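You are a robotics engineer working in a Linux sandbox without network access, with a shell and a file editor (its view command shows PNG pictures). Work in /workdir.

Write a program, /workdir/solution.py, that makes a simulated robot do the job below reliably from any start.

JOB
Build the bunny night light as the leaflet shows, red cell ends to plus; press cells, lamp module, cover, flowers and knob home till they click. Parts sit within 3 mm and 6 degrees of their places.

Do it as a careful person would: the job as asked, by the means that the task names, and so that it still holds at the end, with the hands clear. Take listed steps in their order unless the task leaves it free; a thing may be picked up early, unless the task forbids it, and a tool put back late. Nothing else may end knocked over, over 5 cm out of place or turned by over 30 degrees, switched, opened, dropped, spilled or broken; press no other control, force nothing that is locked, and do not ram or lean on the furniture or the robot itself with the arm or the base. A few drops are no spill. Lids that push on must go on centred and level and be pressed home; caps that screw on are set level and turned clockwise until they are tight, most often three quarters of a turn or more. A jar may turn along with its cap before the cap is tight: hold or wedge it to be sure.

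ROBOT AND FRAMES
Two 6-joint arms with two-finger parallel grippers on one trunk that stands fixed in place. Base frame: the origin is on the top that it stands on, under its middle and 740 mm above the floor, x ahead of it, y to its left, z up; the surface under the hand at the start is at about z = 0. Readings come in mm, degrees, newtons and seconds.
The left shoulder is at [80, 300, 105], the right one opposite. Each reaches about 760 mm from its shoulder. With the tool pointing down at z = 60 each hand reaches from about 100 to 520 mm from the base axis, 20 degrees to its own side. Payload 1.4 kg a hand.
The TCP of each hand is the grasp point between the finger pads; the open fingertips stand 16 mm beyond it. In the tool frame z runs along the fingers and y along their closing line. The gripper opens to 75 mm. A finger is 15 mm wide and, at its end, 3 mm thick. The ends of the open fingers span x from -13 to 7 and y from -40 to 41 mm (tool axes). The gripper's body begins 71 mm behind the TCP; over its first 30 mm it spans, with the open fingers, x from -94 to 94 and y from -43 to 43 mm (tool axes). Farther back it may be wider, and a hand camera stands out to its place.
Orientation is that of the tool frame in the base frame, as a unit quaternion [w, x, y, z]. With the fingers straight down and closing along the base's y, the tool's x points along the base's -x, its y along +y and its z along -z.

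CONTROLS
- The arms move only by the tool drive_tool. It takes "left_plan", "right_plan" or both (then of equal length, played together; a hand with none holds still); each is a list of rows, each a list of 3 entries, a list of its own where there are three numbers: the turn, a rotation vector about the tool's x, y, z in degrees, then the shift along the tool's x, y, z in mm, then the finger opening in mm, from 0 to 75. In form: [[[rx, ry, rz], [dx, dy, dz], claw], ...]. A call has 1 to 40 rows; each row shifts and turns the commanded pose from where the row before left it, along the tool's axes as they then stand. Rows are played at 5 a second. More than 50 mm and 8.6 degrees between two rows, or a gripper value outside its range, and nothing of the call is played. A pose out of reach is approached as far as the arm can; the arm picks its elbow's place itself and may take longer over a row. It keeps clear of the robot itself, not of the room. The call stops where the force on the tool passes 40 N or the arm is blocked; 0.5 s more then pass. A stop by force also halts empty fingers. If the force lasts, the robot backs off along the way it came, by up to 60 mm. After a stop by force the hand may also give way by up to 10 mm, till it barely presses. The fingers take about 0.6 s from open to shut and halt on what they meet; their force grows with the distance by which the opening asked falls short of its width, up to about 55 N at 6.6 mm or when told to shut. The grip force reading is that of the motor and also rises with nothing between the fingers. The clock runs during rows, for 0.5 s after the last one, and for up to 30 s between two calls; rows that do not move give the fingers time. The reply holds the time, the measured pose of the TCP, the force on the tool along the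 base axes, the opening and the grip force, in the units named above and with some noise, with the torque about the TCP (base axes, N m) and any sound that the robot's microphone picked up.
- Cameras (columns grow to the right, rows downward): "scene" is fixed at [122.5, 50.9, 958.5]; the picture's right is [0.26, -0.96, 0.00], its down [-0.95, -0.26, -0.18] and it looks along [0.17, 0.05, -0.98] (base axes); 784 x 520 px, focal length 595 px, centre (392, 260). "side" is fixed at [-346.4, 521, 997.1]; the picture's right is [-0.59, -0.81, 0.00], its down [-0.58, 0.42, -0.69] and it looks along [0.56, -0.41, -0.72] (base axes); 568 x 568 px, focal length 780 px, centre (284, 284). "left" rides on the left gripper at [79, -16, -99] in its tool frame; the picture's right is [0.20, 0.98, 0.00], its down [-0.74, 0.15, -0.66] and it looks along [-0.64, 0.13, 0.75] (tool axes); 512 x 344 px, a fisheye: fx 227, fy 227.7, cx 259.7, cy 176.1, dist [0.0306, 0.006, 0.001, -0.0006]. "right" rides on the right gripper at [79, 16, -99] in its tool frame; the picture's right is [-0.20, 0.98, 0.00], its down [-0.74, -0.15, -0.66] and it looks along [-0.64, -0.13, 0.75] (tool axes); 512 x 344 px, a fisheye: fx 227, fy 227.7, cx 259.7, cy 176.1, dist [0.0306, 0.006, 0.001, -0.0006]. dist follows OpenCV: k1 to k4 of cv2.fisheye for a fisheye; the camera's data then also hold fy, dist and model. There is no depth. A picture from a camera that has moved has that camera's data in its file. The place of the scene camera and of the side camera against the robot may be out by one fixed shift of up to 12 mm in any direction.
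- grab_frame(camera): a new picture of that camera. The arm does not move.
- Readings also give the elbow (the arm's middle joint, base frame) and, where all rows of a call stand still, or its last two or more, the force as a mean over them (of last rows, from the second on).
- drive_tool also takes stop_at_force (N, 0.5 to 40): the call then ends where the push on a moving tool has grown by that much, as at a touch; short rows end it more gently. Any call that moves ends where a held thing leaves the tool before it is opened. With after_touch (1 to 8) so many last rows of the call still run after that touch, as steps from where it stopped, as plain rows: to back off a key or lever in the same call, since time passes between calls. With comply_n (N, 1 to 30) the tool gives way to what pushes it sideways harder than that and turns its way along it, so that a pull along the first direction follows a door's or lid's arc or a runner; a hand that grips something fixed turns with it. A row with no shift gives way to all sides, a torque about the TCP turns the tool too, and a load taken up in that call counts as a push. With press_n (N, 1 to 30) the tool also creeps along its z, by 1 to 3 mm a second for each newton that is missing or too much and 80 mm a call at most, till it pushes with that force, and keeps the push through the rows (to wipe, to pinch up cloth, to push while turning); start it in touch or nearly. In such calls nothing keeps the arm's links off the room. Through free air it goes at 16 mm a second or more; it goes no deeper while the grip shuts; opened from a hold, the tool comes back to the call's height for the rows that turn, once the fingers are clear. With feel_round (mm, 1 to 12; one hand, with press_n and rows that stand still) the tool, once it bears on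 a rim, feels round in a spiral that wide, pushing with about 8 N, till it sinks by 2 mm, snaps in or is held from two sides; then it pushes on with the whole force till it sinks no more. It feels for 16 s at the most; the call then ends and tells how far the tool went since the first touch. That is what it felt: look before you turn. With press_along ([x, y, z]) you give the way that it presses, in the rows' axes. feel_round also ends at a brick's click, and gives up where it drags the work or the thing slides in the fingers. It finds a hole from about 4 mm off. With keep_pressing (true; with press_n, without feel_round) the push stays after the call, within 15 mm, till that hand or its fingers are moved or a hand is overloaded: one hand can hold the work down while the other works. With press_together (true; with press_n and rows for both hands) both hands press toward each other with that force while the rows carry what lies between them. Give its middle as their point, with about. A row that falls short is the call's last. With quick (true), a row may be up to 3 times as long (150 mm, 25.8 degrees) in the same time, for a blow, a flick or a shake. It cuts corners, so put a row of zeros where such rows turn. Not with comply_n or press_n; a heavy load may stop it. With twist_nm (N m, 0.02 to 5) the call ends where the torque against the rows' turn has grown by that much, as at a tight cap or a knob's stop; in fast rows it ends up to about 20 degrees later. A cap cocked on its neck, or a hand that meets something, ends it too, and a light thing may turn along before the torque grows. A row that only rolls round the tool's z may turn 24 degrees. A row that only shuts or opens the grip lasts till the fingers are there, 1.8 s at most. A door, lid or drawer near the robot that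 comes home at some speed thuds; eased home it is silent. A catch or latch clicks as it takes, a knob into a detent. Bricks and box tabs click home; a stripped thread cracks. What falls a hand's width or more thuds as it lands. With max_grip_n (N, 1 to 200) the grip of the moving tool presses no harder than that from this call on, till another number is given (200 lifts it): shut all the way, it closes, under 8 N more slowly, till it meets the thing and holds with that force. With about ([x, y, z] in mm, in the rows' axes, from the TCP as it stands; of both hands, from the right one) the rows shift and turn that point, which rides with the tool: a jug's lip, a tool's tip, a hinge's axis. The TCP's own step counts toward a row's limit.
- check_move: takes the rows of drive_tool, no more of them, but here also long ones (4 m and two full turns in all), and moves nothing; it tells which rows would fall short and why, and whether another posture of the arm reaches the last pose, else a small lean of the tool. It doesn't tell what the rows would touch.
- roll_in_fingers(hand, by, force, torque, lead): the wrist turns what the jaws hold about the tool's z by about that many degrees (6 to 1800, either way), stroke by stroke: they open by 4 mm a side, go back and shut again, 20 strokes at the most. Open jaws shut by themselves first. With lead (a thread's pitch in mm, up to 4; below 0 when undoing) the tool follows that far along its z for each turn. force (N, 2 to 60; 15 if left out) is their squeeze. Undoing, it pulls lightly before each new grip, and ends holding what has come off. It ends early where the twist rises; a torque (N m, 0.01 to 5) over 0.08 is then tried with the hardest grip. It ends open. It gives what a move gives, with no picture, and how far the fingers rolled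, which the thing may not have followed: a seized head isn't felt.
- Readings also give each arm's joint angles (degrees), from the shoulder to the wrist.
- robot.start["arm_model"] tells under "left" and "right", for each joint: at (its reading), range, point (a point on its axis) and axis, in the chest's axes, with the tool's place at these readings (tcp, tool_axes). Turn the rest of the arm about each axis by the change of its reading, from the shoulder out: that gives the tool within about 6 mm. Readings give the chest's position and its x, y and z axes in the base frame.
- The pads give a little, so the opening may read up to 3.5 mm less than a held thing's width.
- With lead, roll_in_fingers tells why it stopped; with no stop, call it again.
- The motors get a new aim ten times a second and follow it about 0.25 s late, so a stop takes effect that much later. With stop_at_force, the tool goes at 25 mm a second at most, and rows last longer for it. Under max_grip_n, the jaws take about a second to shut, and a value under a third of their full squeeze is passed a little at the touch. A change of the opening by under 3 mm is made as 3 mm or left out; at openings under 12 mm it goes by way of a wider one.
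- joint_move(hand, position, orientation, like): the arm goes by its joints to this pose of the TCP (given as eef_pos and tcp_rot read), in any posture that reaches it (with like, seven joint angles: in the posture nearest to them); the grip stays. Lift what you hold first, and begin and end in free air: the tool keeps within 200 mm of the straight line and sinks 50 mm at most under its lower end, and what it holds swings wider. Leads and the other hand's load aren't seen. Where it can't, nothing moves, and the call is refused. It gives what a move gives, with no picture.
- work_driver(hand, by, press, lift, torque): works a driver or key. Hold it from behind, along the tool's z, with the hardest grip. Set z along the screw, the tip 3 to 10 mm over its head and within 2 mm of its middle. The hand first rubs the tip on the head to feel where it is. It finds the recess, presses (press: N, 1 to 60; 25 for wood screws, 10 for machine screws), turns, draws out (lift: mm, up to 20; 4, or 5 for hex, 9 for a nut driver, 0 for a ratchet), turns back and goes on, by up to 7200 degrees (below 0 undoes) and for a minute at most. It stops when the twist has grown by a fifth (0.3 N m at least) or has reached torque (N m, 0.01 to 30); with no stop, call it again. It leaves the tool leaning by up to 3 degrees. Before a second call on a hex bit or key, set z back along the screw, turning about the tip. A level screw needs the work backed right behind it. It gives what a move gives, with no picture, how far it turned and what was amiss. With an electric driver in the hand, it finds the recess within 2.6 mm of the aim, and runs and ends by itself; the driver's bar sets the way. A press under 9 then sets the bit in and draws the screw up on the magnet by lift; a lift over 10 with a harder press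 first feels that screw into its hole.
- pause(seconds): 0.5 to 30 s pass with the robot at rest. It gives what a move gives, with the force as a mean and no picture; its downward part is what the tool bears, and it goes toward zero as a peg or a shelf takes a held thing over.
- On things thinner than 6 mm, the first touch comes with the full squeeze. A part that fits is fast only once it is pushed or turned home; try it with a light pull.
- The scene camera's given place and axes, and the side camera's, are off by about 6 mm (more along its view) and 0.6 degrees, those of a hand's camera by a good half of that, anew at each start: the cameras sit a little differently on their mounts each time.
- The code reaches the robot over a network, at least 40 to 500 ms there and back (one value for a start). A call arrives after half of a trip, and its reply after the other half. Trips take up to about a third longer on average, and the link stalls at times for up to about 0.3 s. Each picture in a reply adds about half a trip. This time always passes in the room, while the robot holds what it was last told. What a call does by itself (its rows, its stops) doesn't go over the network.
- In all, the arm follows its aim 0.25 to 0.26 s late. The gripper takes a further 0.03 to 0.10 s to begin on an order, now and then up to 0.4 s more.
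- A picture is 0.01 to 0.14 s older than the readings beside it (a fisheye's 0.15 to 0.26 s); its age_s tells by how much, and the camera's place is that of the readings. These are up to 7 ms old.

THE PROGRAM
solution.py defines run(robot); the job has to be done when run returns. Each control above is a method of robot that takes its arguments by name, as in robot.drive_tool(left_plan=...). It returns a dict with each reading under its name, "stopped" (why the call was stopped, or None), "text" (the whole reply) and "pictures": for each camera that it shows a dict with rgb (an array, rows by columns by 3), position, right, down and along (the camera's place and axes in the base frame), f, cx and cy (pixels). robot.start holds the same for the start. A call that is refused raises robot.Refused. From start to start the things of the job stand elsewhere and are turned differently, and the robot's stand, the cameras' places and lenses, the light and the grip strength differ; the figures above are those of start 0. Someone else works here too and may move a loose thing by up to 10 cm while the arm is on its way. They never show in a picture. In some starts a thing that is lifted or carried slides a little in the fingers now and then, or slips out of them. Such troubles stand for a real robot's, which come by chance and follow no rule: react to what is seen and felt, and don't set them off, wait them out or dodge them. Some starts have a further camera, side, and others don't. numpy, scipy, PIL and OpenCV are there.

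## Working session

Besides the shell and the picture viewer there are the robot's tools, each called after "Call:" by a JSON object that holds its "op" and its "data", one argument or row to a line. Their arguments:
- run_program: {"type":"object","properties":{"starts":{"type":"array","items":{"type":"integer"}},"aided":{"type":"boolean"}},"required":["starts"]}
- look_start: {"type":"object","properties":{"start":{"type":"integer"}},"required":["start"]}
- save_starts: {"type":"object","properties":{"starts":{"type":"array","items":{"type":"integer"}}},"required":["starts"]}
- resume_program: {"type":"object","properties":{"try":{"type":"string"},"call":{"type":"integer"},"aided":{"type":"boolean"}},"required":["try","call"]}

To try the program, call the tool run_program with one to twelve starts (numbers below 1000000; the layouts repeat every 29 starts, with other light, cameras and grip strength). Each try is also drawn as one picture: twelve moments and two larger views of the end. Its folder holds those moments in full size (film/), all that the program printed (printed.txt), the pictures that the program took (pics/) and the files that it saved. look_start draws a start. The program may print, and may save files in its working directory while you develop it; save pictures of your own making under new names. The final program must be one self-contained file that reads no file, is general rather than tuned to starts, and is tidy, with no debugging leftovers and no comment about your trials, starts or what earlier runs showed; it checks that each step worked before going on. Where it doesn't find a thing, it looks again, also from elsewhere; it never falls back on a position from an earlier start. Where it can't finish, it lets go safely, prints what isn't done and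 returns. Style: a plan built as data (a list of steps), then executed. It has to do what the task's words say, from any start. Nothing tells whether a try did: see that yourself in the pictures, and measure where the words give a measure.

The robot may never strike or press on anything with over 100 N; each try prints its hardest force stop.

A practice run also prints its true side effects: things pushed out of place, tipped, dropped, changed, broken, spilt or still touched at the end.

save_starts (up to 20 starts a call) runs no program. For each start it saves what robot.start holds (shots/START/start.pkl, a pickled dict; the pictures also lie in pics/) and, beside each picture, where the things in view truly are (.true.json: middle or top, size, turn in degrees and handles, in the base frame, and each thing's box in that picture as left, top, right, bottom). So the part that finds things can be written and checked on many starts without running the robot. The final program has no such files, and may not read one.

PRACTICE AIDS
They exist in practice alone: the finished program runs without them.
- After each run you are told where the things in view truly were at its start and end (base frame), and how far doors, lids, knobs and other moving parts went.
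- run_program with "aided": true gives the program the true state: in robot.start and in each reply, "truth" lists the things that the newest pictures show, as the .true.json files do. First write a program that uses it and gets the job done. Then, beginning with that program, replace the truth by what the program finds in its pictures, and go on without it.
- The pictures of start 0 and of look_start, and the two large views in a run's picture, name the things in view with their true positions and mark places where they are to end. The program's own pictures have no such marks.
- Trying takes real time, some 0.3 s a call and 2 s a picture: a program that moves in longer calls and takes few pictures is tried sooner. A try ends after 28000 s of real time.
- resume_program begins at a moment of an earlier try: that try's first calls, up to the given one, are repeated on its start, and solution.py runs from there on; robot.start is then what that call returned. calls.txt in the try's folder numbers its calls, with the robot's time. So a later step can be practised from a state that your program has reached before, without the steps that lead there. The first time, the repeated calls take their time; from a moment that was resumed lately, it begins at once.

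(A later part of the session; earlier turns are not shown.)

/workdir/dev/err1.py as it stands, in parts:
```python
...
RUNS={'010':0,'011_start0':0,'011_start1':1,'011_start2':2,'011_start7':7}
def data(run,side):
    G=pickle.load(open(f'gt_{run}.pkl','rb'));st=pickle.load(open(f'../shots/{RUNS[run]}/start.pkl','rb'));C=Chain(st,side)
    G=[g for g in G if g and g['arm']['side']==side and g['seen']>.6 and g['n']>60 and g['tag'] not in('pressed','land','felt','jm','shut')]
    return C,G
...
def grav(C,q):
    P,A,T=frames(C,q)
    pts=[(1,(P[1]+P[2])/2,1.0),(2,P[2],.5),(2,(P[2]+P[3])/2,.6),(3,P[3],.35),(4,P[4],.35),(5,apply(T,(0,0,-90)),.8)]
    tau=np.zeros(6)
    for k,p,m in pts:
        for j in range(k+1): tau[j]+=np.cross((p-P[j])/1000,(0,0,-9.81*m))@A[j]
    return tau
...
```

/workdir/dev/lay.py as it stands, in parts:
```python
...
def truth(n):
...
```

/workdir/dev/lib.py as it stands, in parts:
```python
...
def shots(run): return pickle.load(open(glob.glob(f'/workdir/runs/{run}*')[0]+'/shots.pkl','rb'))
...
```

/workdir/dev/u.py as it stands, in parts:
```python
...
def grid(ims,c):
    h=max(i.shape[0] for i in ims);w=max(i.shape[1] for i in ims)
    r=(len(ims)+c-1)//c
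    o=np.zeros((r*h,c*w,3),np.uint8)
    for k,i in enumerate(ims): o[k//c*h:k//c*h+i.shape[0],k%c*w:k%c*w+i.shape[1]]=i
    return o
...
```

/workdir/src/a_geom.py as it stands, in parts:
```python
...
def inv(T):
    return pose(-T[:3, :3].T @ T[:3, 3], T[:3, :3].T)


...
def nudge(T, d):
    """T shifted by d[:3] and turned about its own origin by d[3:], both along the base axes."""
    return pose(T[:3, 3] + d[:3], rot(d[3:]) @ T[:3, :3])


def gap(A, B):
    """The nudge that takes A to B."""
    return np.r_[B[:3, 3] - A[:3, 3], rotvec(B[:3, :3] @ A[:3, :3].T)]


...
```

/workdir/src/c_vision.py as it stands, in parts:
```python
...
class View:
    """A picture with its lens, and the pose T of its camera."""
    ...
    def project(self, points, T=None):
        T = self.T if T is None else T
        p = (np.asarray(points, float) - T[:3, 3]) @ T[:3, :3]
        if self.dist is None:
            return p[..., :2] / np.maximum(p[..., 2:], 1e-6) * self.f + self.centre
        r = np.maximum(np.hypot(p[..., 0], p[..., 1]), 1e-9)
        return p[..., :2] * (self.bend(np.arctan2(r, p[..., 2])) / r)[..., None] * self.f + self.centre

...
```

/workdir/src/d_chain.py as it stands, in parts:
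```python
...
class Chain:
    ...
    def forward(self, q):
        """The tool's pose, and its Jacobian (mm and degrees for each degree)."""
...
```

```bash
cd /workdir/dev && cat > err3.py <<'EOF'
from err1 import *
def run2(C,G,use):
    Q=np.array([g['arm']['q'] for g in G]);TA=np.array([grav(C,q) for q in Q]);m0=G[-1]['arm']['mount']
    W=[np.linalg.inv(np.linalg.cholesky(g['cov']+np.diag([.7,.7,.7,.2,.2,.2])**2)) for g in G]
    def model(x):
        q=Q+x[:6]+TA*x[12:18]
        T=C.forward(q)[0]
        return [nudge(t,x[24:30])@nudge(np.eye(4),x[18:24])@nudge(m0,x[6:12]) for t in T]
    f=lambda c,v:np.array(v,float) if c in use else np.full(6,1e-4)
    sd=np.r_[f('j',[2]*6),[1.5]*3,[.3]*3,f('g',[1e-4,.3,.3,1,1,1e-4]),f('t',[3,3,3,3,3,3]),f('w',[4,4,4,3,3,3])]
    def res(x):
        x=x*sd
        return np.r_[np.concatenate([w@gap(t,g['T']) for t,g,w in zip(model(x),G,W)]),x/sd]
    r=least_squares(res,np.zeros(30),loss='soft_l1');x=r.x*sd
    M=model(x)
    E=np.array([gap(t@inv(m0),g['T']@inv(m0)) for t,g in zip(M,G)])
    print(use.ljust(4),len(G),'cost %.0f'%r.cost,'rms',np.sqrt((E**2).mean(0)),*[f'{c} {x[k:k+6].round(1)}' for c,k in(('j',0),('g',12),('t',18),('w',24)) if c in use])
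    return E
np.set_printoptions(linewidth=250)
for r in RUNS:
    for side in('left','right'):
        C,G=data(r,side)
        if len(G)<12:continue
        print(r,side)
        for use in('j','t','w','tw','jt','jw','jtw','jtwg'):run2(C,G,use)
EOF
python err3.py
cat > err4.py <<'EOF'
from err1 import *
for r in RUNS:
  for side in('left','right'):
    C,G=data(r,side)
    if not G:continue
    print(r,side);m0=G[-1]['arm']['mount']
    for g in G[::max(1,len(G)//12)]:
        q=g['arm']['q'];T=C.forward(q)[0];X=g['T']@inv(m0)
        print(' ',g['tag'][:10].ljust(10),np.round(q).astype(int),'world',gap(T,X).round(1),'tool',gap(np.eye(4),inv(T)@X).round(1),np.sqrt(np.diag(g['cov']))[3:].round(1))
EOF
python err4.py
```

```text
010 right
j    88 cost 318 rms [1.16 1.38 1.98 0.31 0.81 0.27] j [ 0.4 -0.9  2.1 -2.3  0.2  1.4]
t    88 cost 693 rms [1.79 1.82 1.66 0.61 1.24 0.26] t [-0.5  1.5 -0.1 -0.3 -0.5  1.1]
w    88 cost 255 rms [1.12 1.06 1.63 0.26 0.87 0.27] w [-1.5  1.8 -2.1  0.5 -1.  -0.4]
tw   88 cost 248 rms [1.11 1.04 1.63 0.25 0.87 0.26] t [-0.5  0.6 -3.  -0.2 -0.3  2.5] w [-1.5  1.8 -3.8  0.6 -1.1  1.5]
jt   88 cost 317 rms [1.17 1.38 1.96 0.31 0.82 0.27] j [ 0.4 -0.8  2.2 -2.4  0.2  0.6] t [-0.2  0.5 -3.2 -0.2 -0.2  0.9]
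jw   88 cost 179 rms [1.1  0.9  1.37 0.27 0.81 0.25] j [-0.1  0.8 -0.  -1.  -0.5  1.5] w [-3.8 -1.2  3.2  0.  -1.2  0.6]
jtw  88 cost 178 rms [1.09 0.88 1.36 0.27 0.81 0.25] j [-0.1  0.8  0.  -1.1 -0.5  0.1] t [-0.2  0.4 -2.6 -0.1 -0.3  1.6] w [-3.8 -1.2  2.1  0.  -1.2  0.8]
jtwg 88 cost 172 rms [1.07 0.84 1.4  0.24 0.83 0.25] j [-0.1  0.1 -0.1 -1.1 -0.5  0.1] g [0.  0.1 0.  0.1 0.5 0. ] t [ 0.1  0.4 -1.8 -0.1 -0.1  1.1] w [-3.6 -0.8  1.9  0.  -1.1  0.3]
011_start1 right
j    13 cost 79 rms [1.85 1.77 2.67 0.32 0.56 0.14] j [ 1.5 -1.9  2.8 -3.7  0.1 -1.2]
t    13 cost 277 rms [4.03 9.22 1.5  1.77 2.45 0.2 ] t [ 1.4  2.2  0.  -2.2 -2.3 -2.5]
w    13 cost 44 rms [0.92 2.07 0.65 0.43 0.31 0.16] w [-3.9 10.  -2.9  1.8 -2.5  2.4]
tw   13 cost 37 rms [0.92 1.95 0.65 0.46 0.27 0.15] t [-4.2 -3.2 -2.7 -0.2 -0.5 -2.8] w [-3.8  9.8 -4.8  1.9 -2.7 -0.2]
jt   13 cost 74 rms [1.67 1.68 2.77 0.32 0.6  0.14] j [ 1.6 -2.   2.1 -3.   0.1 -0.9] t [-1.5 -3.2  3.8 -0.7 -0.3 -0.2]
jw   13 cost 16 rms [0.82 0.43 0.73 0.17 0.09 0.15] j [ 0.1  0.3 -0.3 -2.6 -0.7 -4.2] w [-10.8   0.6   0.5  -0.2  -1.3  -1.7]
jtw  13 cost 15 rms [0.8  0.42 0.76 0.16 0.09 0.15] j [ 0.   0.3 -0.2 -2.7 -0.6 -1.8] t [-1.  -1.1 -0.3 -0.5  0.2 -2.8] w [-11.3   0.6   0.1  -0.2  -1.2  -2. ]
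jtwg 13 cost 14 rms [0.73 0.38 0.75 0.14 0.1  0.15] j [ 0.1 -0.3 -0.3 -2.7 -0.5 -1.7] g [-0.   0.   0.  -0.2  0.2 -0. ] t [-1.  -1.1 -0.1 -0.5  0.3 -2.7] w [-10.8   0.8  -0.8  -0.2  -1.1  -1.9]
011_start2 right
j    12 cost 38 rms [2.14 1.36 0.96 0.17 0.17 0.18] j [-0.2  1.6 -1.6  2.1  2.6  3.4]
t    12 cost 230 rms [3.79 7.66 1.2  2.88 1.27 0.2 ] t [-2.6  1.4  1.1  1.6 -1.2  3.6]
w    12 cost 60 rms [0.82 2.49 1.33 0.75 0.2  0.2 ] w [ 2.8 -8.  -0.  -3.2  0.6 -3.6]
tw   12 cost 54 rms [0.83 2.45 1.32 0.75 0.17 0.2 ] t [ 3.5  0.9 -0.8  0.8  1.2 -0.1] w [ 2.8 -8.1 -1.9 -3.2  0.6 -3.7]
jt   12 cost 35 rms [1.99 1.26 1.06 0.16 0.18 0.18] j [-0.2  1.7 -1.   1.4  2.7  1.8] t [ 2.9  3.1 -3.1 -0.3  0.5  1.6]
jw   12 cost 15 rms [0.44 0.69 0.52 0.1  0.13 0.18] j [0.3 0.3 0.2 2.3 1.8 2.5] w [10.1 -0.5  0.9 -0.4 -0.9 -1.4]
jtw  12 cost 14 rms [0.45 0.69 0.51 0.11 0.12 0.18] j [0.2 0.3 0.3 2.1 1.8 1. ] t [ 0.2  2.2 -0.6  0.   0.2  0.9] w [ 9.8 -0.5  0.6 -0.4 -0.8 -1.8]
jtwg 12 cost 14 rms [0.43 0.68 0.47 0.11 0.1  0.18] j [0.2 0.5 0.3 2.3 1.4 1. ] g [ 0.  -0.  -0.  -0.2  0.6  0. ] t [ 0.3  1.9 -0.5  0.1  0.2  1.1] w [10.9 -0.8  0.5 -0.6 -1.2 -1.7]
010 left
  start      [ 1 25 78 78 90  1] world [ 0.6  0.4  2.9 -1.5  3.9 -0.4] tool [-0.6  0.4 -2.9  1.5  3.9  0.4] [0.2 0.2 0.2]
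  over cover [ 4 12 97 67 92 65] world [-0.9  1.5  1.1 -0.8  3.6 -0.2] tool [-0.9  1.5 -1.1 -2.7  2.4  0.2] [0.2 0.2 0.3]
  above      [ 4 14 99 64 91 65] world [-1.   1.9  0.7 -0.9  3.6 -0.2] tool [-1.2  1.7 -0.7 -2.7  2.5  0.2] [0.2 0.1 0.3]
  at         [  4  14 104  59  91  65] world [-0.7  1.8  0.3 -0.8  3.6 -0.1] tool [-1.2  1.4 -0.3 -2.8  2.4  0.1] [0.2 0.1 0.3]
  lifted     [ 4 14 99 65 92 65] world [-0.7  2.3  0.9 -0.9  3.2 -0. ] tool [-1.7  1.7 -0.9 -2.4  2.3  0.1] [0.4 0.7 0.4]
  over base  [ 42  16  82  79  91 101] world [ 3.1 13.3 -3.4  2.2  3.2 -0.3] tool [-13.    4.2   3.4  -3.9  -0.3   0.4] [0.4 0.6 0.2]
  near base  [ 42  16  86  74  91 102] world [ 2.9 13.1 -3.9  2.3  3.2 -0.5] tool [-12.7   4.5   3.6  -3.9  -0.3   0.5] [0.6 0.5 0.1]
  hover      [ 43  16  90  70  91 103] world [ 2.8 13.8 -4.7  2.1  3.1 -0.5] tool [-13.4   4.8   4.4  -3.7  -0.2   0.5] [0.7 0.5 0.2]
  peck       [ 42  17  97  62  91 102] world [ 2.8 14.3 -3.7  1.7  3.7 -0.5] tool [-13.8   5.1   3.3  -4.1   0.5   0.4] [0.3 0.3 0.2]
  left       [ 43  17  91  69  90 102] world [ 2.1 12.  -3.5  2.5  3.  -0.4] tool [-11.4   4.4   3.1  -3.9  -0.7   0.4] [0.2 0.2 0.1]
010 right
  start      [ 0 26 74 82 90  0] world [-0.   0.8  1.6  0.4 -1.9 -1. ] tool [ 0.1  0.8 -1.6 -0.4 -1.9  1. ] [0.2 0.3 0.2]
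  hover      [ 53  48  52  81  90 -37] world [-2.1  2.4 -2.4  0.8 -0.6 -1. ] tool [-2.5  2.1  2.4  0.6 -0.9  1. ] [0.1 0.1 0.2]
  over base  [ 60  38  65  78  90 -31] world [-3.2  2.  -2.2  1.  -1.  -1. ] tool [-2.1  3.2  2.1  1.  -1.   1. ] [0.1 0.2 0.2]
  at         [ 11  11 113  58  90  52] world [ 0.3  1.   1.9  0.4 -1.8 -1.2] tool [ 0.4  0.9 -1.9 -1.5 -1.1  1.2] [0.2 0.2 0.2]
  peck       [47 32 78 70 89 91] world [-1.1  2.9 -0.6  0.1 -1.4 -1.2] tool [ 2.8  1.4  0.6 -1.1 -0.9  1.2] [0.1 0.1 0.1]
  over base  [ 62  41  51  81  85 -28] world [-1.7  2.1 -1.1  0.6 -0.4 -0.6] tool [-1.9  1.6  1.4  0.5 -0.6  0.5] [0.3 0.4 0.4]
  left       [ 62  40  51  79  86 -28] world [-2.7  2.4 -2.1  0.8 -0.5 -0.9] tool [-2.   2.7  2.4  0.7 -0.8  0.8] [0.1 0.2 0.2]
  hover      [53 32 73 76 90 84] world [-1.3  3.4 -0.9  0.6 -1.1 -0.9] tool [ 2.8  2.3  0.9 -1.1 -0.6  0.9] [0.3 0.4 0.2]
  above      [ 6 32 81 69 90 92] world [ 0.6 -0.   2.6  0.1 -1.7 -1. ] tool [-0.1  0.5 -2.6 -1.7 -0.   1. ] [0.2 0.2 0.3]
  peck       [ 64  24  85  70  90 -86] world [-3.7  2.  -1.7  0.6 -0.7 -1.2] tool [-4.2  0.1  1.7  0.9  0.3  1.2] [0.1 0.2 0.1]
  lifted     [18 29 85 68 90 60] world [ 0.5  1.1  1.2  0.4 -1.7 -1.4] tool [ 0.4  1.1 -1.2 -1.5 -1.   1.4] [0.2 0.3 0.4]
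  peck       [46 19 94 68 89 92] world [ 2.1  1.1 -1.3  0.6  2.1 -0.9] tool [-0.7  2.2  1.2  1.   1.9  0.9] [1.1 0.7 0.2]
  near base  [ 48  29  71  81  90 108] world [-0.3  1.9  1.2  0.8 -1.2 -1.1] tool [ 1.8  0.6 -1.3 -1.4  0.1  1.1] [0.4 0.5 0.2]
011_start0 left
  start      [ 1 25 78 78 90  1] world [ 0.6  0.4  2.7 -1.4  4.  -0.4] tool [-0.6  0.3 -2.7  1.4  4.   0.4] [0.2 0.2 0.2]
  over cover [ 3 13 97 67 91 64] world [-1.1  2.1  0.4 -1.   3.7 -0.1] tool [-1.3  2.  -0.4 -2.7  2.6  0.1] [0.2 0.1 0.3]
  above      [ 4 13 99 64 92 65] world [-1.1  1.4  0.6 -0.9  3.6 -0.3] tool [-0.8  1.7 -0.7 -2.7  2.5  0.4] [0.2 0.1 0.3]
  at         [  4  14 103  59  91  65] world [-0.9  0.6  0.4 -0.9  3.6 -0.4] tool [-0.1  1.  -0.4 -2.7  2.6  0.4] [0.2 0.1 0.3]
  lifted     [ 4 14 98 65 91 65] world [-0.7  1.5  0.3 -0.9  3.3 -0.2] tool [-1.   1.3 -0.3 -2.5  2.4  0.3] [0.4 0.6 0.4]
  side       [ 45  -4 109  73  91 104] world [ 3.  14.8 -1.9  2.2  3.3 -0.6] tool [-14.2   5.    1.9  -4.   -0.2   0.6] [0.2 0.3 0.2]
  side2      [ 45  -5 110  72  91 104] world [ 2.2 14.1 -1.9  2.3  3.2 -0.8] tool [-13.2   5.5   1.8  -4.   -0.3   0.9] [0.2 0.3 0.2]
  hover      [41 17 87 74 91 99] world [ 1.5 12.1 -3.7  2.3  3.  -0.5] tool [-11.    5.3   3.5  -3.7  -0.3   0.6] [0.5 0.5 0.1]
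  left       [ 43  17  92  67  91 102] world [ 2.7 13.2 -4.1  2.4  3.2 -0.4] tool [-12.7   4.7   3.8  -3.9  -0.4   0.5] [0.1 0.2 0.1]
  over bunny [  82  -21  141   77  132 -112] world [12.3 15.7 -3.9  5.   1.2  0.5] tool [  0.7 -13.4  15.3   3.5  -2.1   3.2] [0.2 0.2 0.1]
  above      [  83  -19  142   73  131 -112] world [12.1 15.8 -4.2  5.2  1.2  0.4] tool [  0.2 -13.5  15.2   3.6  -2.1   3.3] [0.2 0.2 0.1]
011_start0 right
  start      [ 0 26 74 82 90  0] world [ 0.   0.8  1.1  0.4 -1.8 -1. ] tool [ 0.   0.8 -1.1 -0.5 -1.8  0.9] [0.2 0.3 0.2]
  over diffu [ 7 13 98 69 90 92] world [ 0.3 -0.5  2.4  0.3 -1.8 -1.1] tool [-0.5  0.2 -2.4 -1.8  0.1  1.1] [0.2 0.2 0.1]
  above      [  8  16 100  66  90  92] world [ 0.5 -0.8  2.   0.3 -1.7 -1.1] tool [-0.8  0.4 -2.  -1.7  0.1  1. ] [0.1 0.2 0.1]
  at         [  8  17 104  61  90  92] world [ 0.6 -0.1  1.8  0.3 -1.7 -1.1] tool [-0.2  0.5 -1.8 -1.7  0.2  1.1] [0.1 0.1 0.1]
  lifted     [ 8 16 99 67 90 92] world [ 1.1 -0.7  1.5  0.4 -1.8 -1.1] tool [-0.8  1.  -1.6 -1.8  0.2  1.1] [0.1 0.2 0.1]
  over base  [ 48  30  67  85  90 107] world [-0.6  1.3  0.5  1.  -1.2 -0.9] tool [ 1.4  0.1 -0.5 -1.5  0.3  0.9] [0.5 0.5 0.3]
  hover      [ 47  29  72  80  90 107] world [-1.9  2.9 -0.3  0.7 -1.4 -0.8] tool [ 3.4 -0.2  0.3 -1.6 -0.1  0.8] [0.4 0.4 0.2]
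  left       [ 47  30  69  83  90 107] world [-1.1  2.2 -0.5  0.9 -1.5 -1. ] tool [ 2.5  0.2  0.5 -1.7  0.   1. ] [0.2 0.2 0.1]
011_start1 left
  start      [ 0 25 75 81 89  1] world [-0.4 -0.2  2.2  0.2 -1.5 -2.8] tool [ 0.5 -0.3 -2.2 -0.3 -1.5  2.8] [0.2 0.2 0.1]
  over cover [-6 20 87 74 90 55] world [-2.3  0.7  2.5  0.3 -1.8 -2.3] tool [ 0.5  2.4 -2.5  1.4 -1.1  2.3] [0.2 0.2 0.3]
  above      [-6 22 89 71 90 55] world [-1.5  0.6  2.3  0.3 -1.9 -2.4] tool [ 0.2  1.7 -2.3  1.5 -1.2  2.3] [0.2 0.1 0.3]
  at         [-6 23 93 66 90 55] world [-1.7  0.3  2.3  0.2 -1.9 -2.4] tool [ 0.6  1.6 -2.3  1.5 -1.1  2.4] [0.2 0.1 0.3]
  lifted     [-6 22 89 72 90 55] world [-0.9 -0.1  1.7  0.3 -2.  -2.5] tool [ 0.6  0.8 -1.7  1.5 -1.3  2.5] [0.4 0.6 0.4]
  side       [-2 20 81 83 90 59] world [-1.7  0.9  2.5  0.3 -1.7 -2.4] tool [ 0.1  2.  -2.4  1.3 -1.2  2.4] [0.2 0.2 0.3]
  side2      [ 39  -7 111  78  90  99] world [-3.6 -3.7  2.1 -0.5 -1.9 -2.8] tool [ 4.9  1.4 -2.1  1.9 -0.6  2.7] [0.2 0.2 0.2]
  hover      [36 14 91 77 89 97] world [-3.3 -4.4  2.1  0.1 -2.  -2.6] tool [ 5.5  0.8 -2.1  1.7 -1.1  2.6] [0.1 0.2 0.1]
  left       [36 13 96 75 90 96] world [-1.7 -4.1  1.6 -0.3 -1.9 -2.7] tool [ 4.4 -0.5 -1.6  1.8 -0.9  2.6] [0.2 0.2 0.2]
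011_start1 right
  start      [ 1 26 72 83 90  1] world [-0.2  0.1 -0.8  0.5 -3.8  2.7] tool [ 0.2  0.1  0.9 -0.4 -3.8 -2.8] [0.3 0.5 0.3]
  over lamp  [ 21   6 108  68  90  37] world [ 0.1  3.2 -0.9  1.8 -3.4  2.5] tool [ 0.8  3.2  0.9 -2.6 -2.8 -2.5] [0.2 0.1 0.1]
  above      [ 21   9 109  66  91  36] world [-0.1  3.7 -2.   2.  -3.5  2.6] tool [ 1.   3.6  1.8 -2.8 -2.9 -2.6] [0.2 0.1 0.1]
  at         [ 20  11 113  60  91  36] world [-0.1  4.  -2.1  2.  -3.5  2.8] tool [ 1.1  3.9  2.  -2.8 -2.9 -2.8] [0.2 0.2 0.2]
  lifted     [ 21   9 109  66  91  36] world [ 1.1  3.  -2.3  2.2 -3.4  2.6] tool [-0.4  3.4  2.1 -2.9 -2.8 -2.7] [0.2 0.2 0.2]
  over base  [ 62  37  65  81  91 -98] world [-6.9 15.2 -1.7  1.8 -1.9  2.5] tool [-11.7 -11.9   1.1   2.3   1.3  -2.4] [0.1 0.1 0.1]
  hover      [ 62  37  70  76  91 -99] world [-7.9 15.9 -2.   1.9 -1.8  2.7] tool [-12.8 -12.4   1.4   2.5   1.2  -2.6] [0.1 0.1 0.1]
  left       [  60   36   67   81   89 -100] world [-7.  15.1 -2.2  2.  -2.1  2.6] tool [-11.6 -12.    1.8   2.6   1.5  -2.6] [0.1 0.1 0.1]
  over flowe [29 36 67 74 98 59] world [-1.5  5.1  0.6  1.7 -3.   2.8] tool [ 3.7  3.6 -1.3 -3.3 -1.8 -2.3] [0.2 0.2 0.2]
  above      [29 38 69 71 99 59] world [-1.9  6.  -0.2  1.5 -2.9  2.9] tool [ 4.6  4.3 -0.7 -3.2 -1.9 -2.3] [0.1 0.2 0.2]
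  at         [29 39 72 67 99 59] world [-1.9  6.  -0.2  1.5 -3.   2.8] tool [ 4.7  4.2 -0.7 -3.2 -1.9 -2.2] [0.1 0.2 0.2]
  lifted     [29 39 67 73 99 59] world [-1.8  5.8 -1.   1.4 -2.8  2.8] tool [ 4.6  4.1  0.1 -3.  -1.8 -2.3] [0.1 0.2 0.2]
  over base  [42 39 51 85 94 28] world [-1.3  8.  -1.3  1.9 -2.6  2.4] tool [-0.5  8.1  1.1 -1.5 -3.  -2.2] [0.1 0.2 0.1]
011_start2 left
  start      [ 1 25 75 80 89  1] world [-0.1 -1.5  2.2 -1.5 -5.4 -0.6] tool [ 0.1 -1.6 -2.2  1.6 -5.4  0.7] [0.2 0.2 0.3]
  over cover [ 17  29  74  76  89 -27] world [-1.7 -5.9  1.  -2.9 -4.8  0.1] tool [-2.8 -5.4 -0.9 -1.3 -5.5 -0. ] [0.1 0.1 0.1]
  above      [ 17  32  75  74  89 -28] world [-1.8 -7.1  0.5 -2.9 -4.8 -0.1] tool [-3.7 -6.4 -0.4 -1.3 -5.5  0.2] [0.1 0.1 0.1]
  at         [ 17  32  79  70  89 -28] world [-1.7 -7.4  0.6 -2.9 -4.8 -0.2] tool [-4.  -6.5 -0.5 -1.3 -5.4  0.3] [0.1 0.1 0.1]
  lifted     [ 17  32  74  76  89 -28] world [-1.7 -7.1 -0.3 -2.9 -4.8 -0.1] tool [-3.8 -6.2  0.4 -1.3 -5.4  0.3] [0.1 0.2 0.2]
  side       [63 36 57 85 92 12] world [-14.3 -19.2  -2.3  -4.7  -1.   -0. ] tool [ -5.9 -23.2   2.2   2.2  -4.3  -0.2] [0.2 0.2 0.1]
  side2      [64 37 56 85 92 13] world [-14.6 -19.3  -3.5  -4.6  -1.3  -0.2] tool [ -5.6 -23.6   2.9   1.9  -4.4  -0.1] [0.3 0.2 0.2]
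  hover      [50 37 59 83 93 -2] world [ -8.6 -16.3  -1.6  -4.6  -2.1  -0.2] tool [ -7.2 -17.    0.9   1.2  -4.9  -0.1] [0.2 0.3 0.2]
011_start2 right
  start      [ 1 26 74 82 89 -1] world [ 0.9 -0.1  1.  -2.1  2.  -3. ] tool [-0.9 -0.1 -1.   1.9  2.   3.1] [0.3 0.3 0.2]
  over lamp  [ -2  -1 116  64  89  52] world [ 1.  -2.1 -1.2 -2.   2.2 -3.3] tool [-2.3 -0.5  1.1  2.9 -0.4  3.3] [0.2 0.2 0.1]
  above      [ -2  -1 119  60  88  52] world [ 1.6 -2.  -1.6 -1.9  2.2 -3.6] tool [-2.6  0.1  1.6  2.9 -0.5  3.6] [0.2 0.1 0.1]
  at         [ -2   1 123  54  88  52] world [ 1.5 -1.6 -1.7 -1.7  2.1 -3.6] tool [-2.2  0.2  1.7  2.7 -0.3  3.6] [0.2 0.1 0.1]
  lifted     [ -2   0 119  60  88  53] world [ 1.8 -2.8 -1.8 -1.9  2.1 -3.5] tool [-3.4 -0.2  1.8  2.8 -0.4  3.6] [0.2 0.2 0.2]
  over base  [ 56  31  73  74  88 -61] world [  4.3 -13.8  -0.2  -3.9  -0.6  -3.8] tool [14.3  2.3 -0.4 -1.   3.8  3.8] [0.1 0.2 0.2]
  hover      [ 56  31  78  70  88 -62] world [  4.1 -13.1  -0.5  -3.9  -0.9  -3.7] tool [13.5  2.3 -0.  -0.9  3.9  3.7] [0.1 0.1 0.1]
  left       [ 56  32  72  75  87 -62] world [  4.  -11.7  -0.8  -3.9  -1.   -3.6] tool [12.2  2.   0.2 -0.8  3.9  3.7] [0.1 0.1 0.1]
  over knob  [  8  12 102  62  88  92] world [ 2.9 -6.2 -2.4 -2.5  1.5 -3.8] tool [-6.6  2.2  2.2  1.6 -2.5  3.7] [0.1 0.2 0.2]
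  above      [  8  13 106  58  88  92] world [ 3.4 -5.7 -3.  -2.4  1.6 -3.7] tool [-6.1  2.6  2.8  1.7 -2.4  3.7] [0.1 0.2 0.2]
  at         [  8  15 110  54  88  92] world [ 2.9 -4.9 -3.  -2.3  1.6 -3.5] tool [-5.3  2.3  2.9  1.8 -2.3  3.5] [0.1 0.2 0.2]
  lifted     [  8  13 106  60  88  92] world [ 3.1 -4.6 -3.3 -2.5  1.5 -3.5] tool [-5.1  2.5  3.1  1.6 -2.4  3.5] [0.1 0.2 0.1]
011_start7 left
  start      [ 1 25 76 80 90  1] world [-0.6 -0.4  1.8 -1.  -3.6  3.6] tool [ 0.6 -0.4 -1.8  1.1 -3.7 -3.6] [0.2 0.2 0.3]
  over cover [  28   17  100   77  118 -115] world [-5.9 -1.4  2.2 -2.2 -5.2  3.6] tool [-4.9 -3.2 -2.8 -3.2  1.1 -5.8] [0.1 0.2 0.2]
  above      [  28   21  101   75  119 -115] world [-5.7 -0.9  1.5 -2.3 -5.2  3.5] tool [-4.7 -3.1 -1.8 -3.2  0.9 -5.8] [0.3 0.2 0.3]
  at         [  29   21  103   71  121 -115] world [-5.8 -1.   3.2 -2.2 -5.4  3.2] tool [-4.2 -3.9 -3.4 -3.1  1.2 -5.7] [0.3 0.2 0.3]
  lifted     [  27   22  101   70  119 -115] world [-4.1 -0.8  3.7 -2.2 -5.7  3.2] tool [-2.5 -3.3 -3.7 -3.5  1.5 -5.8] [0.3 0.2 0.3]
011_start7 right
  start      [ 1 26 74 82 90  1] world [ 0.8  1.3  1.9  2.1  0.3 -0.7] tool [-0.8  1.4 -1.9 -2.1  0.3  0.6] [0.2 0.2 0.2]
  over lamp  [  6   0 115  65  92  88] world [-0.3 -0.3  1.9  1.5  0.5 -1.1] tool [-0.3 -0.3 -1.9  0.4  1.6  1.1] [0.2 0.2 0.2]
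  above      [  6   1 118  61  92  88] world [-0.1 -0.2  1.8  1.6  0.6 -0.9] tool [-0.3 -0.1 -1.8  0.4  1.7  0.9] [0.2 0.2 0.1]
  at         [  6   2 122  55  92  88] world [-0.1  0.1  1.8  1.5  0.6 -1. ] tool [ 0.1 -0.1 -1.8  0.4  1.6  1. ] [0.2 0.1 0.1]
  lifted     [  6   1 118  62  92  88] world [ 0.1 -0.1  2.   1.6  0.7 -1.1] tool [-0.2  0.1 -2.   0.5  1.7  1.1] [0.2 0.2 0.2]
  over base  [ 63  28  78  73  92 -43] world [ 1.7 -7.9 -1.9 -0.4  2.1 -0.8] tool [ 8.   0.7  2.  -2.2 -0.2  0.8] [0.1 0.1 0.2]
  hover      [ 63  29  82  68  92 -44] world [ 1.5 -7.5 -2.4 -0.1  2.  -0.8] tool [ 7.6  0.8  2.4 -1.9 -0.4  0.8] [0.1 0.1 0.1]
  left       [ 63  29  78  73  92 -43] world [ 0.9 -6.2 -2.6 -0.3  1.9 -0.9] tool [ 6.2  1.   2.6 -1.9 -0.2  0.9] [0.1 0.1 0.1]
```

```bash
cd /workdir/dev && cat > err5.py <<'EOF'
from err1 import *
np.set_printoptions(linewidth=250)
D=[]
for r in RUNS:
    for side in('left','right'):
        C,G=data(r,side);G=[g for g in G if np.sqrt(np.diag(g['cov']))[3:].max()<.45]
        if len(G)<4:continue
        Q=np.array([g['arm']['q'] for g in G]);D.append((r,side,C,G,Q,np.array([grav(C,q) for q in Q]),G[-1]['arm']['mount'],[np.linalg.inv(np.linalg.cholesky(g['cov']+np.diag([.7,.7,.7,.2,.2,.2])**2)) for g in G]))
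def go(sdj,sdw,sds,sdm=[1.5]*3+[.3]*3):
    sd=np.r_[sdj,sdw,sdm];sds=np.array(sds)
    def model(d,x,s):
        r,side,C,G,Q,TA,m0,W=d
        T=C.forward(Q+x[:6]+TA*s[:6]+np.tanh(TA/.05)*s[6:12])[0];a=C.forward(C.home)[0][:3,3]-C.forward(C.home+x[:6])[0][:3,3]
        return [nudge(t,x[6:12]+np.r_[a+s[12:15],0,0,0])@nudge(m0,x[12:18]) for t in T]
    def res(z):
        s=z[-15:]*sds;o=[z]
        for k,d in enumerate(D):o+=[w@gap(t,g['T']) for t,g,w in zip(model(d,z[18*k:18*k+18]*sd,s),d[3],d[7])]
        return np.concatenate(o)
    r=least_squares(res,np.zeros(18*len(D)+15),loss='soft_l1',max_nfev=8);s=r.x[-15:]*sds
    print('cost',r.cost,'shared',s.round(2))
    for k,d in enumerate(D):
        x=r.x[18*k:18*k+18]*sd;m0=d[6];E=np.array([gap(t@inv(m0),g['T']@inv(m0)) for t,g in zip(model(d,x,s),d[3])])
        print(' ',d[0],d[1][0],len(E),'rms',np.sqrt((E**2).mean(0)).round(1),'j',x[:6].round(1),'w',x[6:12].round(1),'m',x[12:].round(1))
e=1e-4
go([.5,.5,.5,2.5,2.5,2.5],[1.5,1.5,1.5,.5,.5,.5],[e]*12+[3,3,3])
go([.5,.5,.5,2.5,2.5,2.5],[1.5,1.5,1.5,.5,.5,.5],[e,.3,.3,1,1,e]+[e,e,e,.5,.5,.5]+[10,3,10])
EOF
time python err5.py
```

```text
cost 362.21281777651404 shared [-0.    0.    0.    0.    0.   -0.   -0.    0.   -0.    0.    0.   -0.   -0.07 -0.29  0.53]
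  010 l 6 rms [1.1 1.5 1.3 0.5 0.3 0.2] j [ 0.   0.1  0.1  3.3 -1.3 -0.3] w [-0.   0.3  0.4 -0.   0.1 -0. ] m [-0.3  0.2 -0.4 -0.  -0.   0. ]
  010 r 69 rms [0.5 0.6 1.5 0.2 0.2 0.2] j [-0.1  0.2  0.  -1.1 -0.2  0.9] w [-0.1  0.2 -0.6 -0.1 -0.6 -0.1] m [ 0.1 -0.2  0.6 -0.2 -0.2  0. ]
  011_start0 l 9 rms [0.5 0.8 1.2 0.4 0.3 0.2] j [ 0.   0.   0.2  3.9 -1.1 -0.4] w [ 0.1  0.4  0.4  0.  -0.1  0. ] m [-0.3  0.2 -0.4  0.1 -0.1  0. ]
  011_start0 r 7 rms [0.3 0.6 1.5 0.2 0.2 0.1] j [ 0.  -0.1 -0.1 -1.3 -0.1  1. ] w [-0.  -0.1  0.   0.  -0.1 -0. ] m [-0.2 -0.  -0.  -0.  -0.   0. ]
  011_start1 l 8 rms [0.6 0.6 0.7 0.3 0.2 0.2] j [ 0.1 -0.  -0.1 -1.4  0.3 -2.3] w [-0.1  0.3  0.4  0.  -0.2 -0.1] m [-0.1  0.2 -0.4  0.  -0.1  0. ]
  011_start1 r 12 rms [0.7 0.5 1.6 0.6 0.1 0.2] j [ 0.  -0.  -0.1 -3.2 -0.  -2.5] w [ 0.2 -0.1 -1.1  0.1 -0.2  0.1] m [-0.7 -0.5  1.1 -0.1  0.  -0. ]
  011_start2 l 8 rms [0.6 2.3 2.3 0.2 0.8 0.2] j [-0.  -0.  -0.1 -4.2 -1.3 -0.2] w [-0.1 -0.4 -0.2 -0.1 -0.  -0. ] m [-0.2 -0.3  0.2  0.  -0.   0. ]
  011_start2 r 12 rms [0.5 1.5 0.7 0.4 0.2 0.2] j [ 0.1 -0.   0.1  2.1  2.   3.7] w [-0.3 -0.8  0.2 -0.1 -0.2 -0.1] m [-0.1  0.1 -0.2 -0.   0.   0. ]
  011_start7 l 5 rms [0.7 0.2 0.6 0.3 0.3 0.2] j [-0.1 -0.1 -0.1 -3.3 -0.2  3.6] w [-0.   0.   0.4 -0.1 -0.1  0.1] m [ 0.2 -0.1 -0.4 -0.   0.  -0. ]
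  011_start7 r 8 rms [1.7 1.  1.2 0.3 0.2 0.1] j [-0.2 -0.   0.   0.7 -1.7  0.6] w [ 0.3  0.1  0.2  0.  -0.1 -0.1] m [ 0.4 -0.3 -0.2 -0.1  0.   0. ]
cost 399.25824068965926 shared [ 0.    0.04 -0.04  0.15  0.2  -0.   -0.   -0.   -0.    0.03  0.05 -0.11 -0.71 -0.32  1.27]
  010 l 6 rms [0.6 0.8 1.7 0.3 0.9 0.1] j [ 0.   0.1  0.2  4.  -1.3 -0.3] w [ 0.   0.2  0.2 -0.   0.1 -0. ] m [-0.2  0.1 -0.1 -0.  -0.   0. ]
  010 r 69 rms [0.6 0.6 1.5 0.2 0.3 0.2] j [-0.1  0.   0.  -1.  -0.1  0.9] w [-0.  -0.  -0.3  0.  -0.4 -0. ] m [ 0.3 -0.1  0.3 -0.1 -0.   0. ]
  011_start0 l 9 rms [0.5 1.1 1.5 0.6 0.5 0.2] j [ 0.   0.   0.2  3.9 -1.2 -0.4] w [ 0.1  0.3  0.1  0.  -0.  -0. ] m [-0.2  0.1 -0.1  0.  -0.   0. ]
  011_start0 r 7 rms [0.4 0.8 1.1 0.2 0.3 0.1] j [-0.  -0.1 -0.1 -1.4 -0.2  1. ] w [ 0.  -0.   0.1  0.  -0.1 -0. ] m [-0.1  0.  -0.1 -0.  -0.   0. ]
  011_start1 l 8 rms [0.6 0.7 1.1 0.3 0.3 0.2] j [ 0.1 -0.  -0.1 -1.5  0.2 -2.3] w [-0.1  0.1  0.3  0.  -0.1 -0.1] m [-0.   0.2 -0.3  0.  -0.   0. ]
  011_start1 r 12 rms [0.6 0.7 1.7 0.6 0.2 0.2] j [ 0.  -0.1 -0.1 -3.1  0.  -2.4] w [ 0.2 -0.1 -0.6  0.1 -0.2  0.1] m [-0.3 -0.3  0.7 -0.1  0.  -0. ]
  011_start2 l 8 rms [1.6 0.9 2.1 0.6 0.3 0.2] j [ 0.  -0.1 -0.2 -5.3 -1.4 -0. ] w [-0.2 -0.2 -0.1 -0.1 -0.1 -0. ] m [-0.  -0.2  0.1  0.  -0.   0. ]
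  011_start2 r 12 rms [0.8 2.2 0.5 0.4 0.4 0.2] j [ 0.  -0.   0.1  2.1  2.   3.4] w [-0.  -0.5  0.1 -0.1 -0.1 -0.1] m [-0.1  0.2 -0.1 -0.   0.   0. ]
  011_start7 l 5 rms [1.  0.4 0.9 0.3 0.3 0.3] j [-0.1 -0.1 -0.1 -3.4 -0.1  3.8] w [-0.1  0.1  0.3 -0.1 -0.1  0.1] m [ 0.1 -0.2 -0.2 -0.   0.  -0. ]
  011_start7 r 8 rms [2.3 1.3 0.9 0.2 0.3 0.1] j [-0.1 -0.   0.   0.8 -1.6  0.7] w [ 0.1  0.1  0.1  0.  -0.  -0. ] m [ 0.3 -0.1 -0.1 -0.   0.   0. ]
real	0m29.559s
user	0m31.130s
sys	0m0.066s
```

```bash
cd /workdir/dev && sed -i "s/,loss='soft_l1',max_nfev=8/,max_nfev=12,method='lm' if 0 else 'trf'/" err5.py && time python err5.py
```

```text
cost 300.8179022285419 shared [-0.    0.    0.    0.    0.   -0.   -0.    0.   -0.    0.   -0.    0.    0.22 -0.14  0.45]
  010 l 6 rms [0.4 0.7 0.9 0.3 0.2 0.2] j [-0.1  0.4  0.2  4.  -1.2 -0.4] w [-0.2  0.6  0.9  0.  -0.6 -0. ] m [ 0.   0.5 -0.9  0.3 -0.2 -0. ]
  010 r 69 rms [0.6 0.5 1.3 0.2 0.2 0.2] j [-0.1  0.8  0.1 -1.2 -0.5  1.2] w [ 0.8  0.7 -0.9  0.  -1.2  0.3] m [ 0.3 -0.4  0.1 -0.1 -0.4  0.1]
  011_start0 l 9 rms [0.3 0.5 0.7 0.1 0.1 0.2] j [-0.2  0.   0.1  4.4 -1.4 -0.6] w [-0.5 -0.1  0.3  0.2 -0.6 -0. ] m [-0.7  0.8 -1.5  0.3 -0.1 -0.1]
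  011_start0 r 7 rms [0.4 0.3 1.  0.1 0.1 0.1] j [ 0.1  0.4 -0.1 -1.1 -0.3  1. ] w [-0.2  0.1 -0.1  0.  -0.9 -0. ] m [-0.1  0.2  0.1 -0.2 -0.1  0. ]
  011_start1 l 8 rms [0.6 0.6 0.6 0.2 0.1 0.2] j [ 0.1  0.4 -0.3 -0.9  0.4 -2.2] w [-0.9  0.6  0.6  0.1 -0.7 -0.2] m [-0.2  0.2 -0.8  0.3 -0.   0. ]
  011_start1 r 12 rms [0.4 0.5 0.6 0.2 0.1 0.2] j [ 0.1  0.3 -0.2 -2.8 -0.7 -3.1] w [ 1.1  0.7 -1.5 -0.2 -1.2 -0.5] m [-1.3 -1.   1.2 -0.4  0.1  0. ]
  011_start2 l 8 rms [0.4 0.5 2.2 0.2 0.2 0.2] j [-0.4  0.4 -0.4 -5.1 -1.7 -0.5] w [-0.1 -0.8 -0.1  0.1 -0.4  0. ] m [ 0.4 -0.1  0.1 -0.   0.1 -0. ]
  011_start2 r 12 rms [0.5 0.7 0.6 0.1 0.1 0.2] j [0.3 0.3 0.2 2.2 1.9 3.8] w [-0.3 -1.2  0.2 -0.3 -0.8 -0. ] m [-0.   0.5 -0.3 -0.1  0.1 -0. ]
  011_start7 l 5 rms [0.6 0.2 0.6 0.1 0.2 0.2] j [-0.  -0.3 -0.2 -3.3 -0.5  3.6] w [-0.2 -0.4  0.8 -0.1 -0.2  0. ] m [ 0.2  0.4 -0.9  0.1  0.2 -0.1]
  011_start7 r 8 rms [0.4 0.8 0.7 0.1 0.1 0.1] j [-0.7  0.3  0.3  0.9 -2.2  0.1] w [ 0.6 -0.1 -0.  -0.2 -0.9 -0.1] m [ 0.6 -0.3  0.2 -0.2 -0.3  0. ]
cost 283.229564133515 shared [ 0.    0.05  0.02  0.55  0.79 -0.    0.   -0.   -0.   -0.07 -0.22  0.1   0.38 -0.04  3.04]
  010 l 6 rms [0.4 0.6 0.8 0.3 0.2 0.2] j [-0.1  0.2  0.1  3.8 -1.  -0.4] w [-0.   0.7  0.8 -0.1 -0.6 -0. ] m [ 0.1  0.4 -0.7  0.3 -0.1 -0. ]
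  010 r 69 rms [0.5 0.5 1.4 0.2 0.2 0.2] j [-0.1  0.2  0.  -1.1 -0.5  1.2] w [ 0.6  0.8 -0.7 -0.  -1.   0.3] m [ 0.2 -0.3  0.1 -0.1 -0.3  0.1]
  011_start0 l 9 rms [0.3 0.5 0.8 0.1 0.1 0.2] j [-0.3 -0.3  0.1  4.4 -1.3 -0.7] w [-0.4 -0.1  0.1  0.3 -0.7 -0. ] m [-0.7  0.7 -1.5  0.3  0.1 -0. ]
  011_start0 r 7 rms [0.4 0.3 0.7 0.1 0.1 0.1] j [ 0.1  0.1 -0.1 -1.1 -0.1  1. ] w [-0.2 -0.1 -0.1  0.2 -0.8 -0. ] m [-0.   0.2  0.1 -0.2 -0.1 -0. ]
  011_start1 l 8 rms [0.6 0.7 0.8 0.2 0.1 0.2] j [ 0.1 -0.  -0.3 -1.   0.3 -2.3] w [-0.8  0.7  0.5  0.2 -0.7 -0.2] m [-0.   0.  -0.6  0.3 -0.   0. ]
  011_start1 r 12 rms [0.4 0.5 0.7 0.2 0.1 0.2] j [ 0.1 -0.3 -0.1 -2.8 -0.3 -2.9] w [ 0.7  0.6 -1.3 -0.1 -1.  -0.4] m [-1.5 -1.1  1.1 -0.4  0.1  0.1]
  011_start2 l 8 rms [0.3 0.5 2.  0.2 0.2 0.2] j [-0.4  0.1 -0.4 -5.  -1.7 -0.5] w [-0.4 -1.  -0.   0.  -0.4  0. ] m [ 0.2 -0.1 -0.1 -0.1 -0.1 -0. ]
  011_start2 r 12 rms [0.4 0.7 0.5 0.1 0.1 0.2] j [ 0.4 -0.3  0.2  2.3  2.1  3.9] w [-0.2 -1.1  0.2 -0.2 -0.6 -0.1] m [-0.1  0.4 -0.2 -0.1  0.2 -0. ]
  011_start7 l 5 rms [0.6 0.2 0.7 0.1 0.2 0.2] j [-0.  -0.4 -0.2 -3.4 -0.5  3.8] w [ 0.1 -0.3  0.9 -0.1 -0.4 -0. ] m [ 0.5  0.5 -0.9  0.2  0.3 -0.1]
  011_start7 r 8 rms [0.3 0.7 0.7 0.1 0.1 0.1] j [-0.6 -0.1  0.2  1.  -2.1  0.2] w [ 0.4 -0.1 -0.2 -0.  -0.8 -0.1] m [ 0.5 -0.3  0.3 -0.2 -0.3  0. ]
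real	0m27.697s
user	0m29.187s
sys	0m0.074s
```

```bash
cd /workdir/dev && cat > t.py <<'EOF'
from lay import *
ims=[]
for n in (1,2,3,5,7,9,10,12,15,19,20,24):
    st=pickle.load(open(f'../shots/{n}/start.pkl','rb'));t=truth(n);v=View(st['pictures']['scene'])
    c=v.project(np.array(t['fittingsboard'][0]['centre'])).astype(int)
    im=np.pad(np.clip(v.rgb,0,255).astype('u1'),((90,90),(90,90),(0,0)))[c[1]:c[1]+180,c[0]:c[0]+180]
    ims.append(up(im,1.6))
a=grid(ims,4)
hs=[]
for run in('010','011_start2'):
    for e in shots(run)['views']:
        L=e['tag']
        if L=='over knob' or (hs and prev=='over knob'):
            v=View(e['pic']);v.T=e['T'];k=[t for t in e['truth'] if 'knob' in t['name']][0];c=v.project(np.array(k['centre'])).astype(int)
            hs.append(up(np.clip(v.rgb,0,255).astype('u1')[c[1]-48:c[1]+48,c[0]-48:c[0]+48][::-1,::-1].copy(),3))
        prev=L
sv(np.vstack([a,grid(hs[:4],4)]))
EOF
python t.py; sed -n '/def pick/,$p' e3.py | head -70
```

```text
def pick(b,a,part,G,width,up,force):
    while True:
        a.play(a.route(a.posture(shift(z=up+15)@part.T@G,a.chain.inverse(part.T@G)),85),opening=min(75,width+24))
        if not refresh(b,a,part,'over '+part.name):
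            a.settle(shift(z=up)@part.T@G,1.5)
            if not refresh(b,a,part,'above'):break
    a.settle(part.T@G,1);look(b,a,'at');print('  miss',gap(part.T@G,a.T))
    if norm(gap(part.T@G,a.T)[:3])>1.5:a.settle(part.T@G,1)
    a.fingers(0,max_grip_n=force);print('  width',a.width,a.reply[a.side+'_gripper_force'])
    b.belief.loosen(part,[1,1,.1,.3,.3,2]);T=part.T;look(b,a,'shut');print('  shifted',gap(T,part.T),trs(b,part))
    a.load,a.grip=part,inv(a.T)@part.T;b.standing.remove(part);print('  grip err',gap(inv(G),a.grip))
    a.move(shift(z=30)@a.T,6);v=look(b,a,'lifted');g=held(b,a,v,[1,1,1,2,2,2]);print('  slide',gap(a.grip,g),round(part.seen,2),part.edges,a.width,trs(b,part))

def seat(b,a,part,S,entry,over,force=25,need=2.5,pecks=4,up=35,ramp=True):
    base=b.t['base'][0];at=lambda up:shift(z=up)@base.T@S@inv(a.grip)
    while True:
        a.play(a.route(a.posture(at(over+15),a.chain.inverse(at(0))),95))
        if not refresh(b,a,base,'over base'):
            a.settle(at(over),1)
            if not refresh(b,a,base,'near base'):break
    err=lambda:gap(base.T@S,a.T@a.grip)
    a.settle(at(entry+4),.5);v=look(b,a,'hover');g=held(b,a,v,[1,1,1,2,2,2]);print('  slide',gap(a.grip,g),round(part.seen,2),part.edges,'err',err(),trs(b,part,base.T@S),'| base',trs(b,base))
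    c0=a.clicks
    for peck in range(pecks):
        a.settle(at(entry+3),.5);e0=err()
        qs=[a.posture(at(z)) for z in np.arange(entry+2,(entry-8 if entry<16 else -1),-1.)]
        a.play([q+(-1)**i*1.2*a.SLACK for i,q in enumerate(qs)]+[qs[-1]]);e1=err();v=look(b,a,'peck',say=False)
        print('  peck',e0[:3],e1[:3],'seen',err(),a.reply[a.side+'_force'],trs(b,part,base.T@S))
        if err()[2]<entry-need:break
    q=a.posture(at(0))
    for F in(0,3,6,9,12,16,20,24,28):
        if F>force:break
        p=a.pushing(q,np.array([0,0,-F]));a.play([p+x*a.SLACK for x in(1.3,-1.3,1,-1,0,0)],step=10);print('  F',F,err(),a.reply[a.side+'_force'])
        if a.clicks>c0:break
    v=look(b,a,'pressed');g=held(b,a,v,[1,1,1,2,2,2]);print('  ',err(),'slide',gap(a.grip,g),trs(b,part,base.T@S),'| base',trs(b,base))
    a.play([a.q,a.q],step=8);a.fingers(a.width+8);a.load=None;a.move(shift(z=up)@a.T,6);base.add(part.solids,S);look(b,a,'left');print('  ',trs(b,part,base.T@S))
    return True
def run(robot):
    b=setup(robot);L,R=b.arms['left'],b.arms['right'];t=b.t;base=t['base'][0]
    try:
        park(b,L)
        for c,y in zip(t['cell'],HOLDERS):
            S=shift(0,y,PLATE+2);G,sym=plan(R,c,base.T@S,2.5,(0,180),(0,),25);pick(b,R,c,G,14,18,200)
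            seat(b,R,c,S@sym,14,25)
        c=t['lamp'][0];S=shift(0,0,PLATE+10);G,sym=plan(R,c,base.T@S,14,range(0,360,15),(0,180),25);pick(b,R,c,G,16,28,200)
        seat(b,R,c,S@sym,7,20)
        park(b,R)
        c=t['cover'][0];S=shift(0,0,PLATE);G,sym=plan(L,c,base.T@S,34,range(0,360,15),(0,),55);pick(b,L,c,G,40,22,200)
        seat(b,L,c,S@sym,36,58,need=28,pecks=2)
        park(b,L)
        for c,(x,y) in zip(t['flower'],FLOWER_HOLES):
            S=shift(x,y,PLATE+DECK);G,sym=plan(R,c,base.T@S,9,range(0,360,60),range(0,360,60),25);pick(b,R,c,G,21,22,200)
            seat(b,R,c,S@sym,6,25)
        c=t['knob'][0];S=shift(*SHAFT,PLATE+DECK+1);G,sym=plan(R,c,base.T@S,5,range(0,360,15),(0,),25);pick(b,R,c,G,22,22,200)
        seat(b,R,c,S@sym,9,28)
        c=t['diffuser'][0];S=shift(0,0,PLATE+DECK);G,sym=plan(R,c,base.T@S,20,range(0,360,15),range(0,360,30),25);pick(b,R,c,G,26,24,12)
        seat(b,R,c,S@sym,17,28,force=3,need=12,pecks=2)
        park(b,R)
    finally: dump()
```

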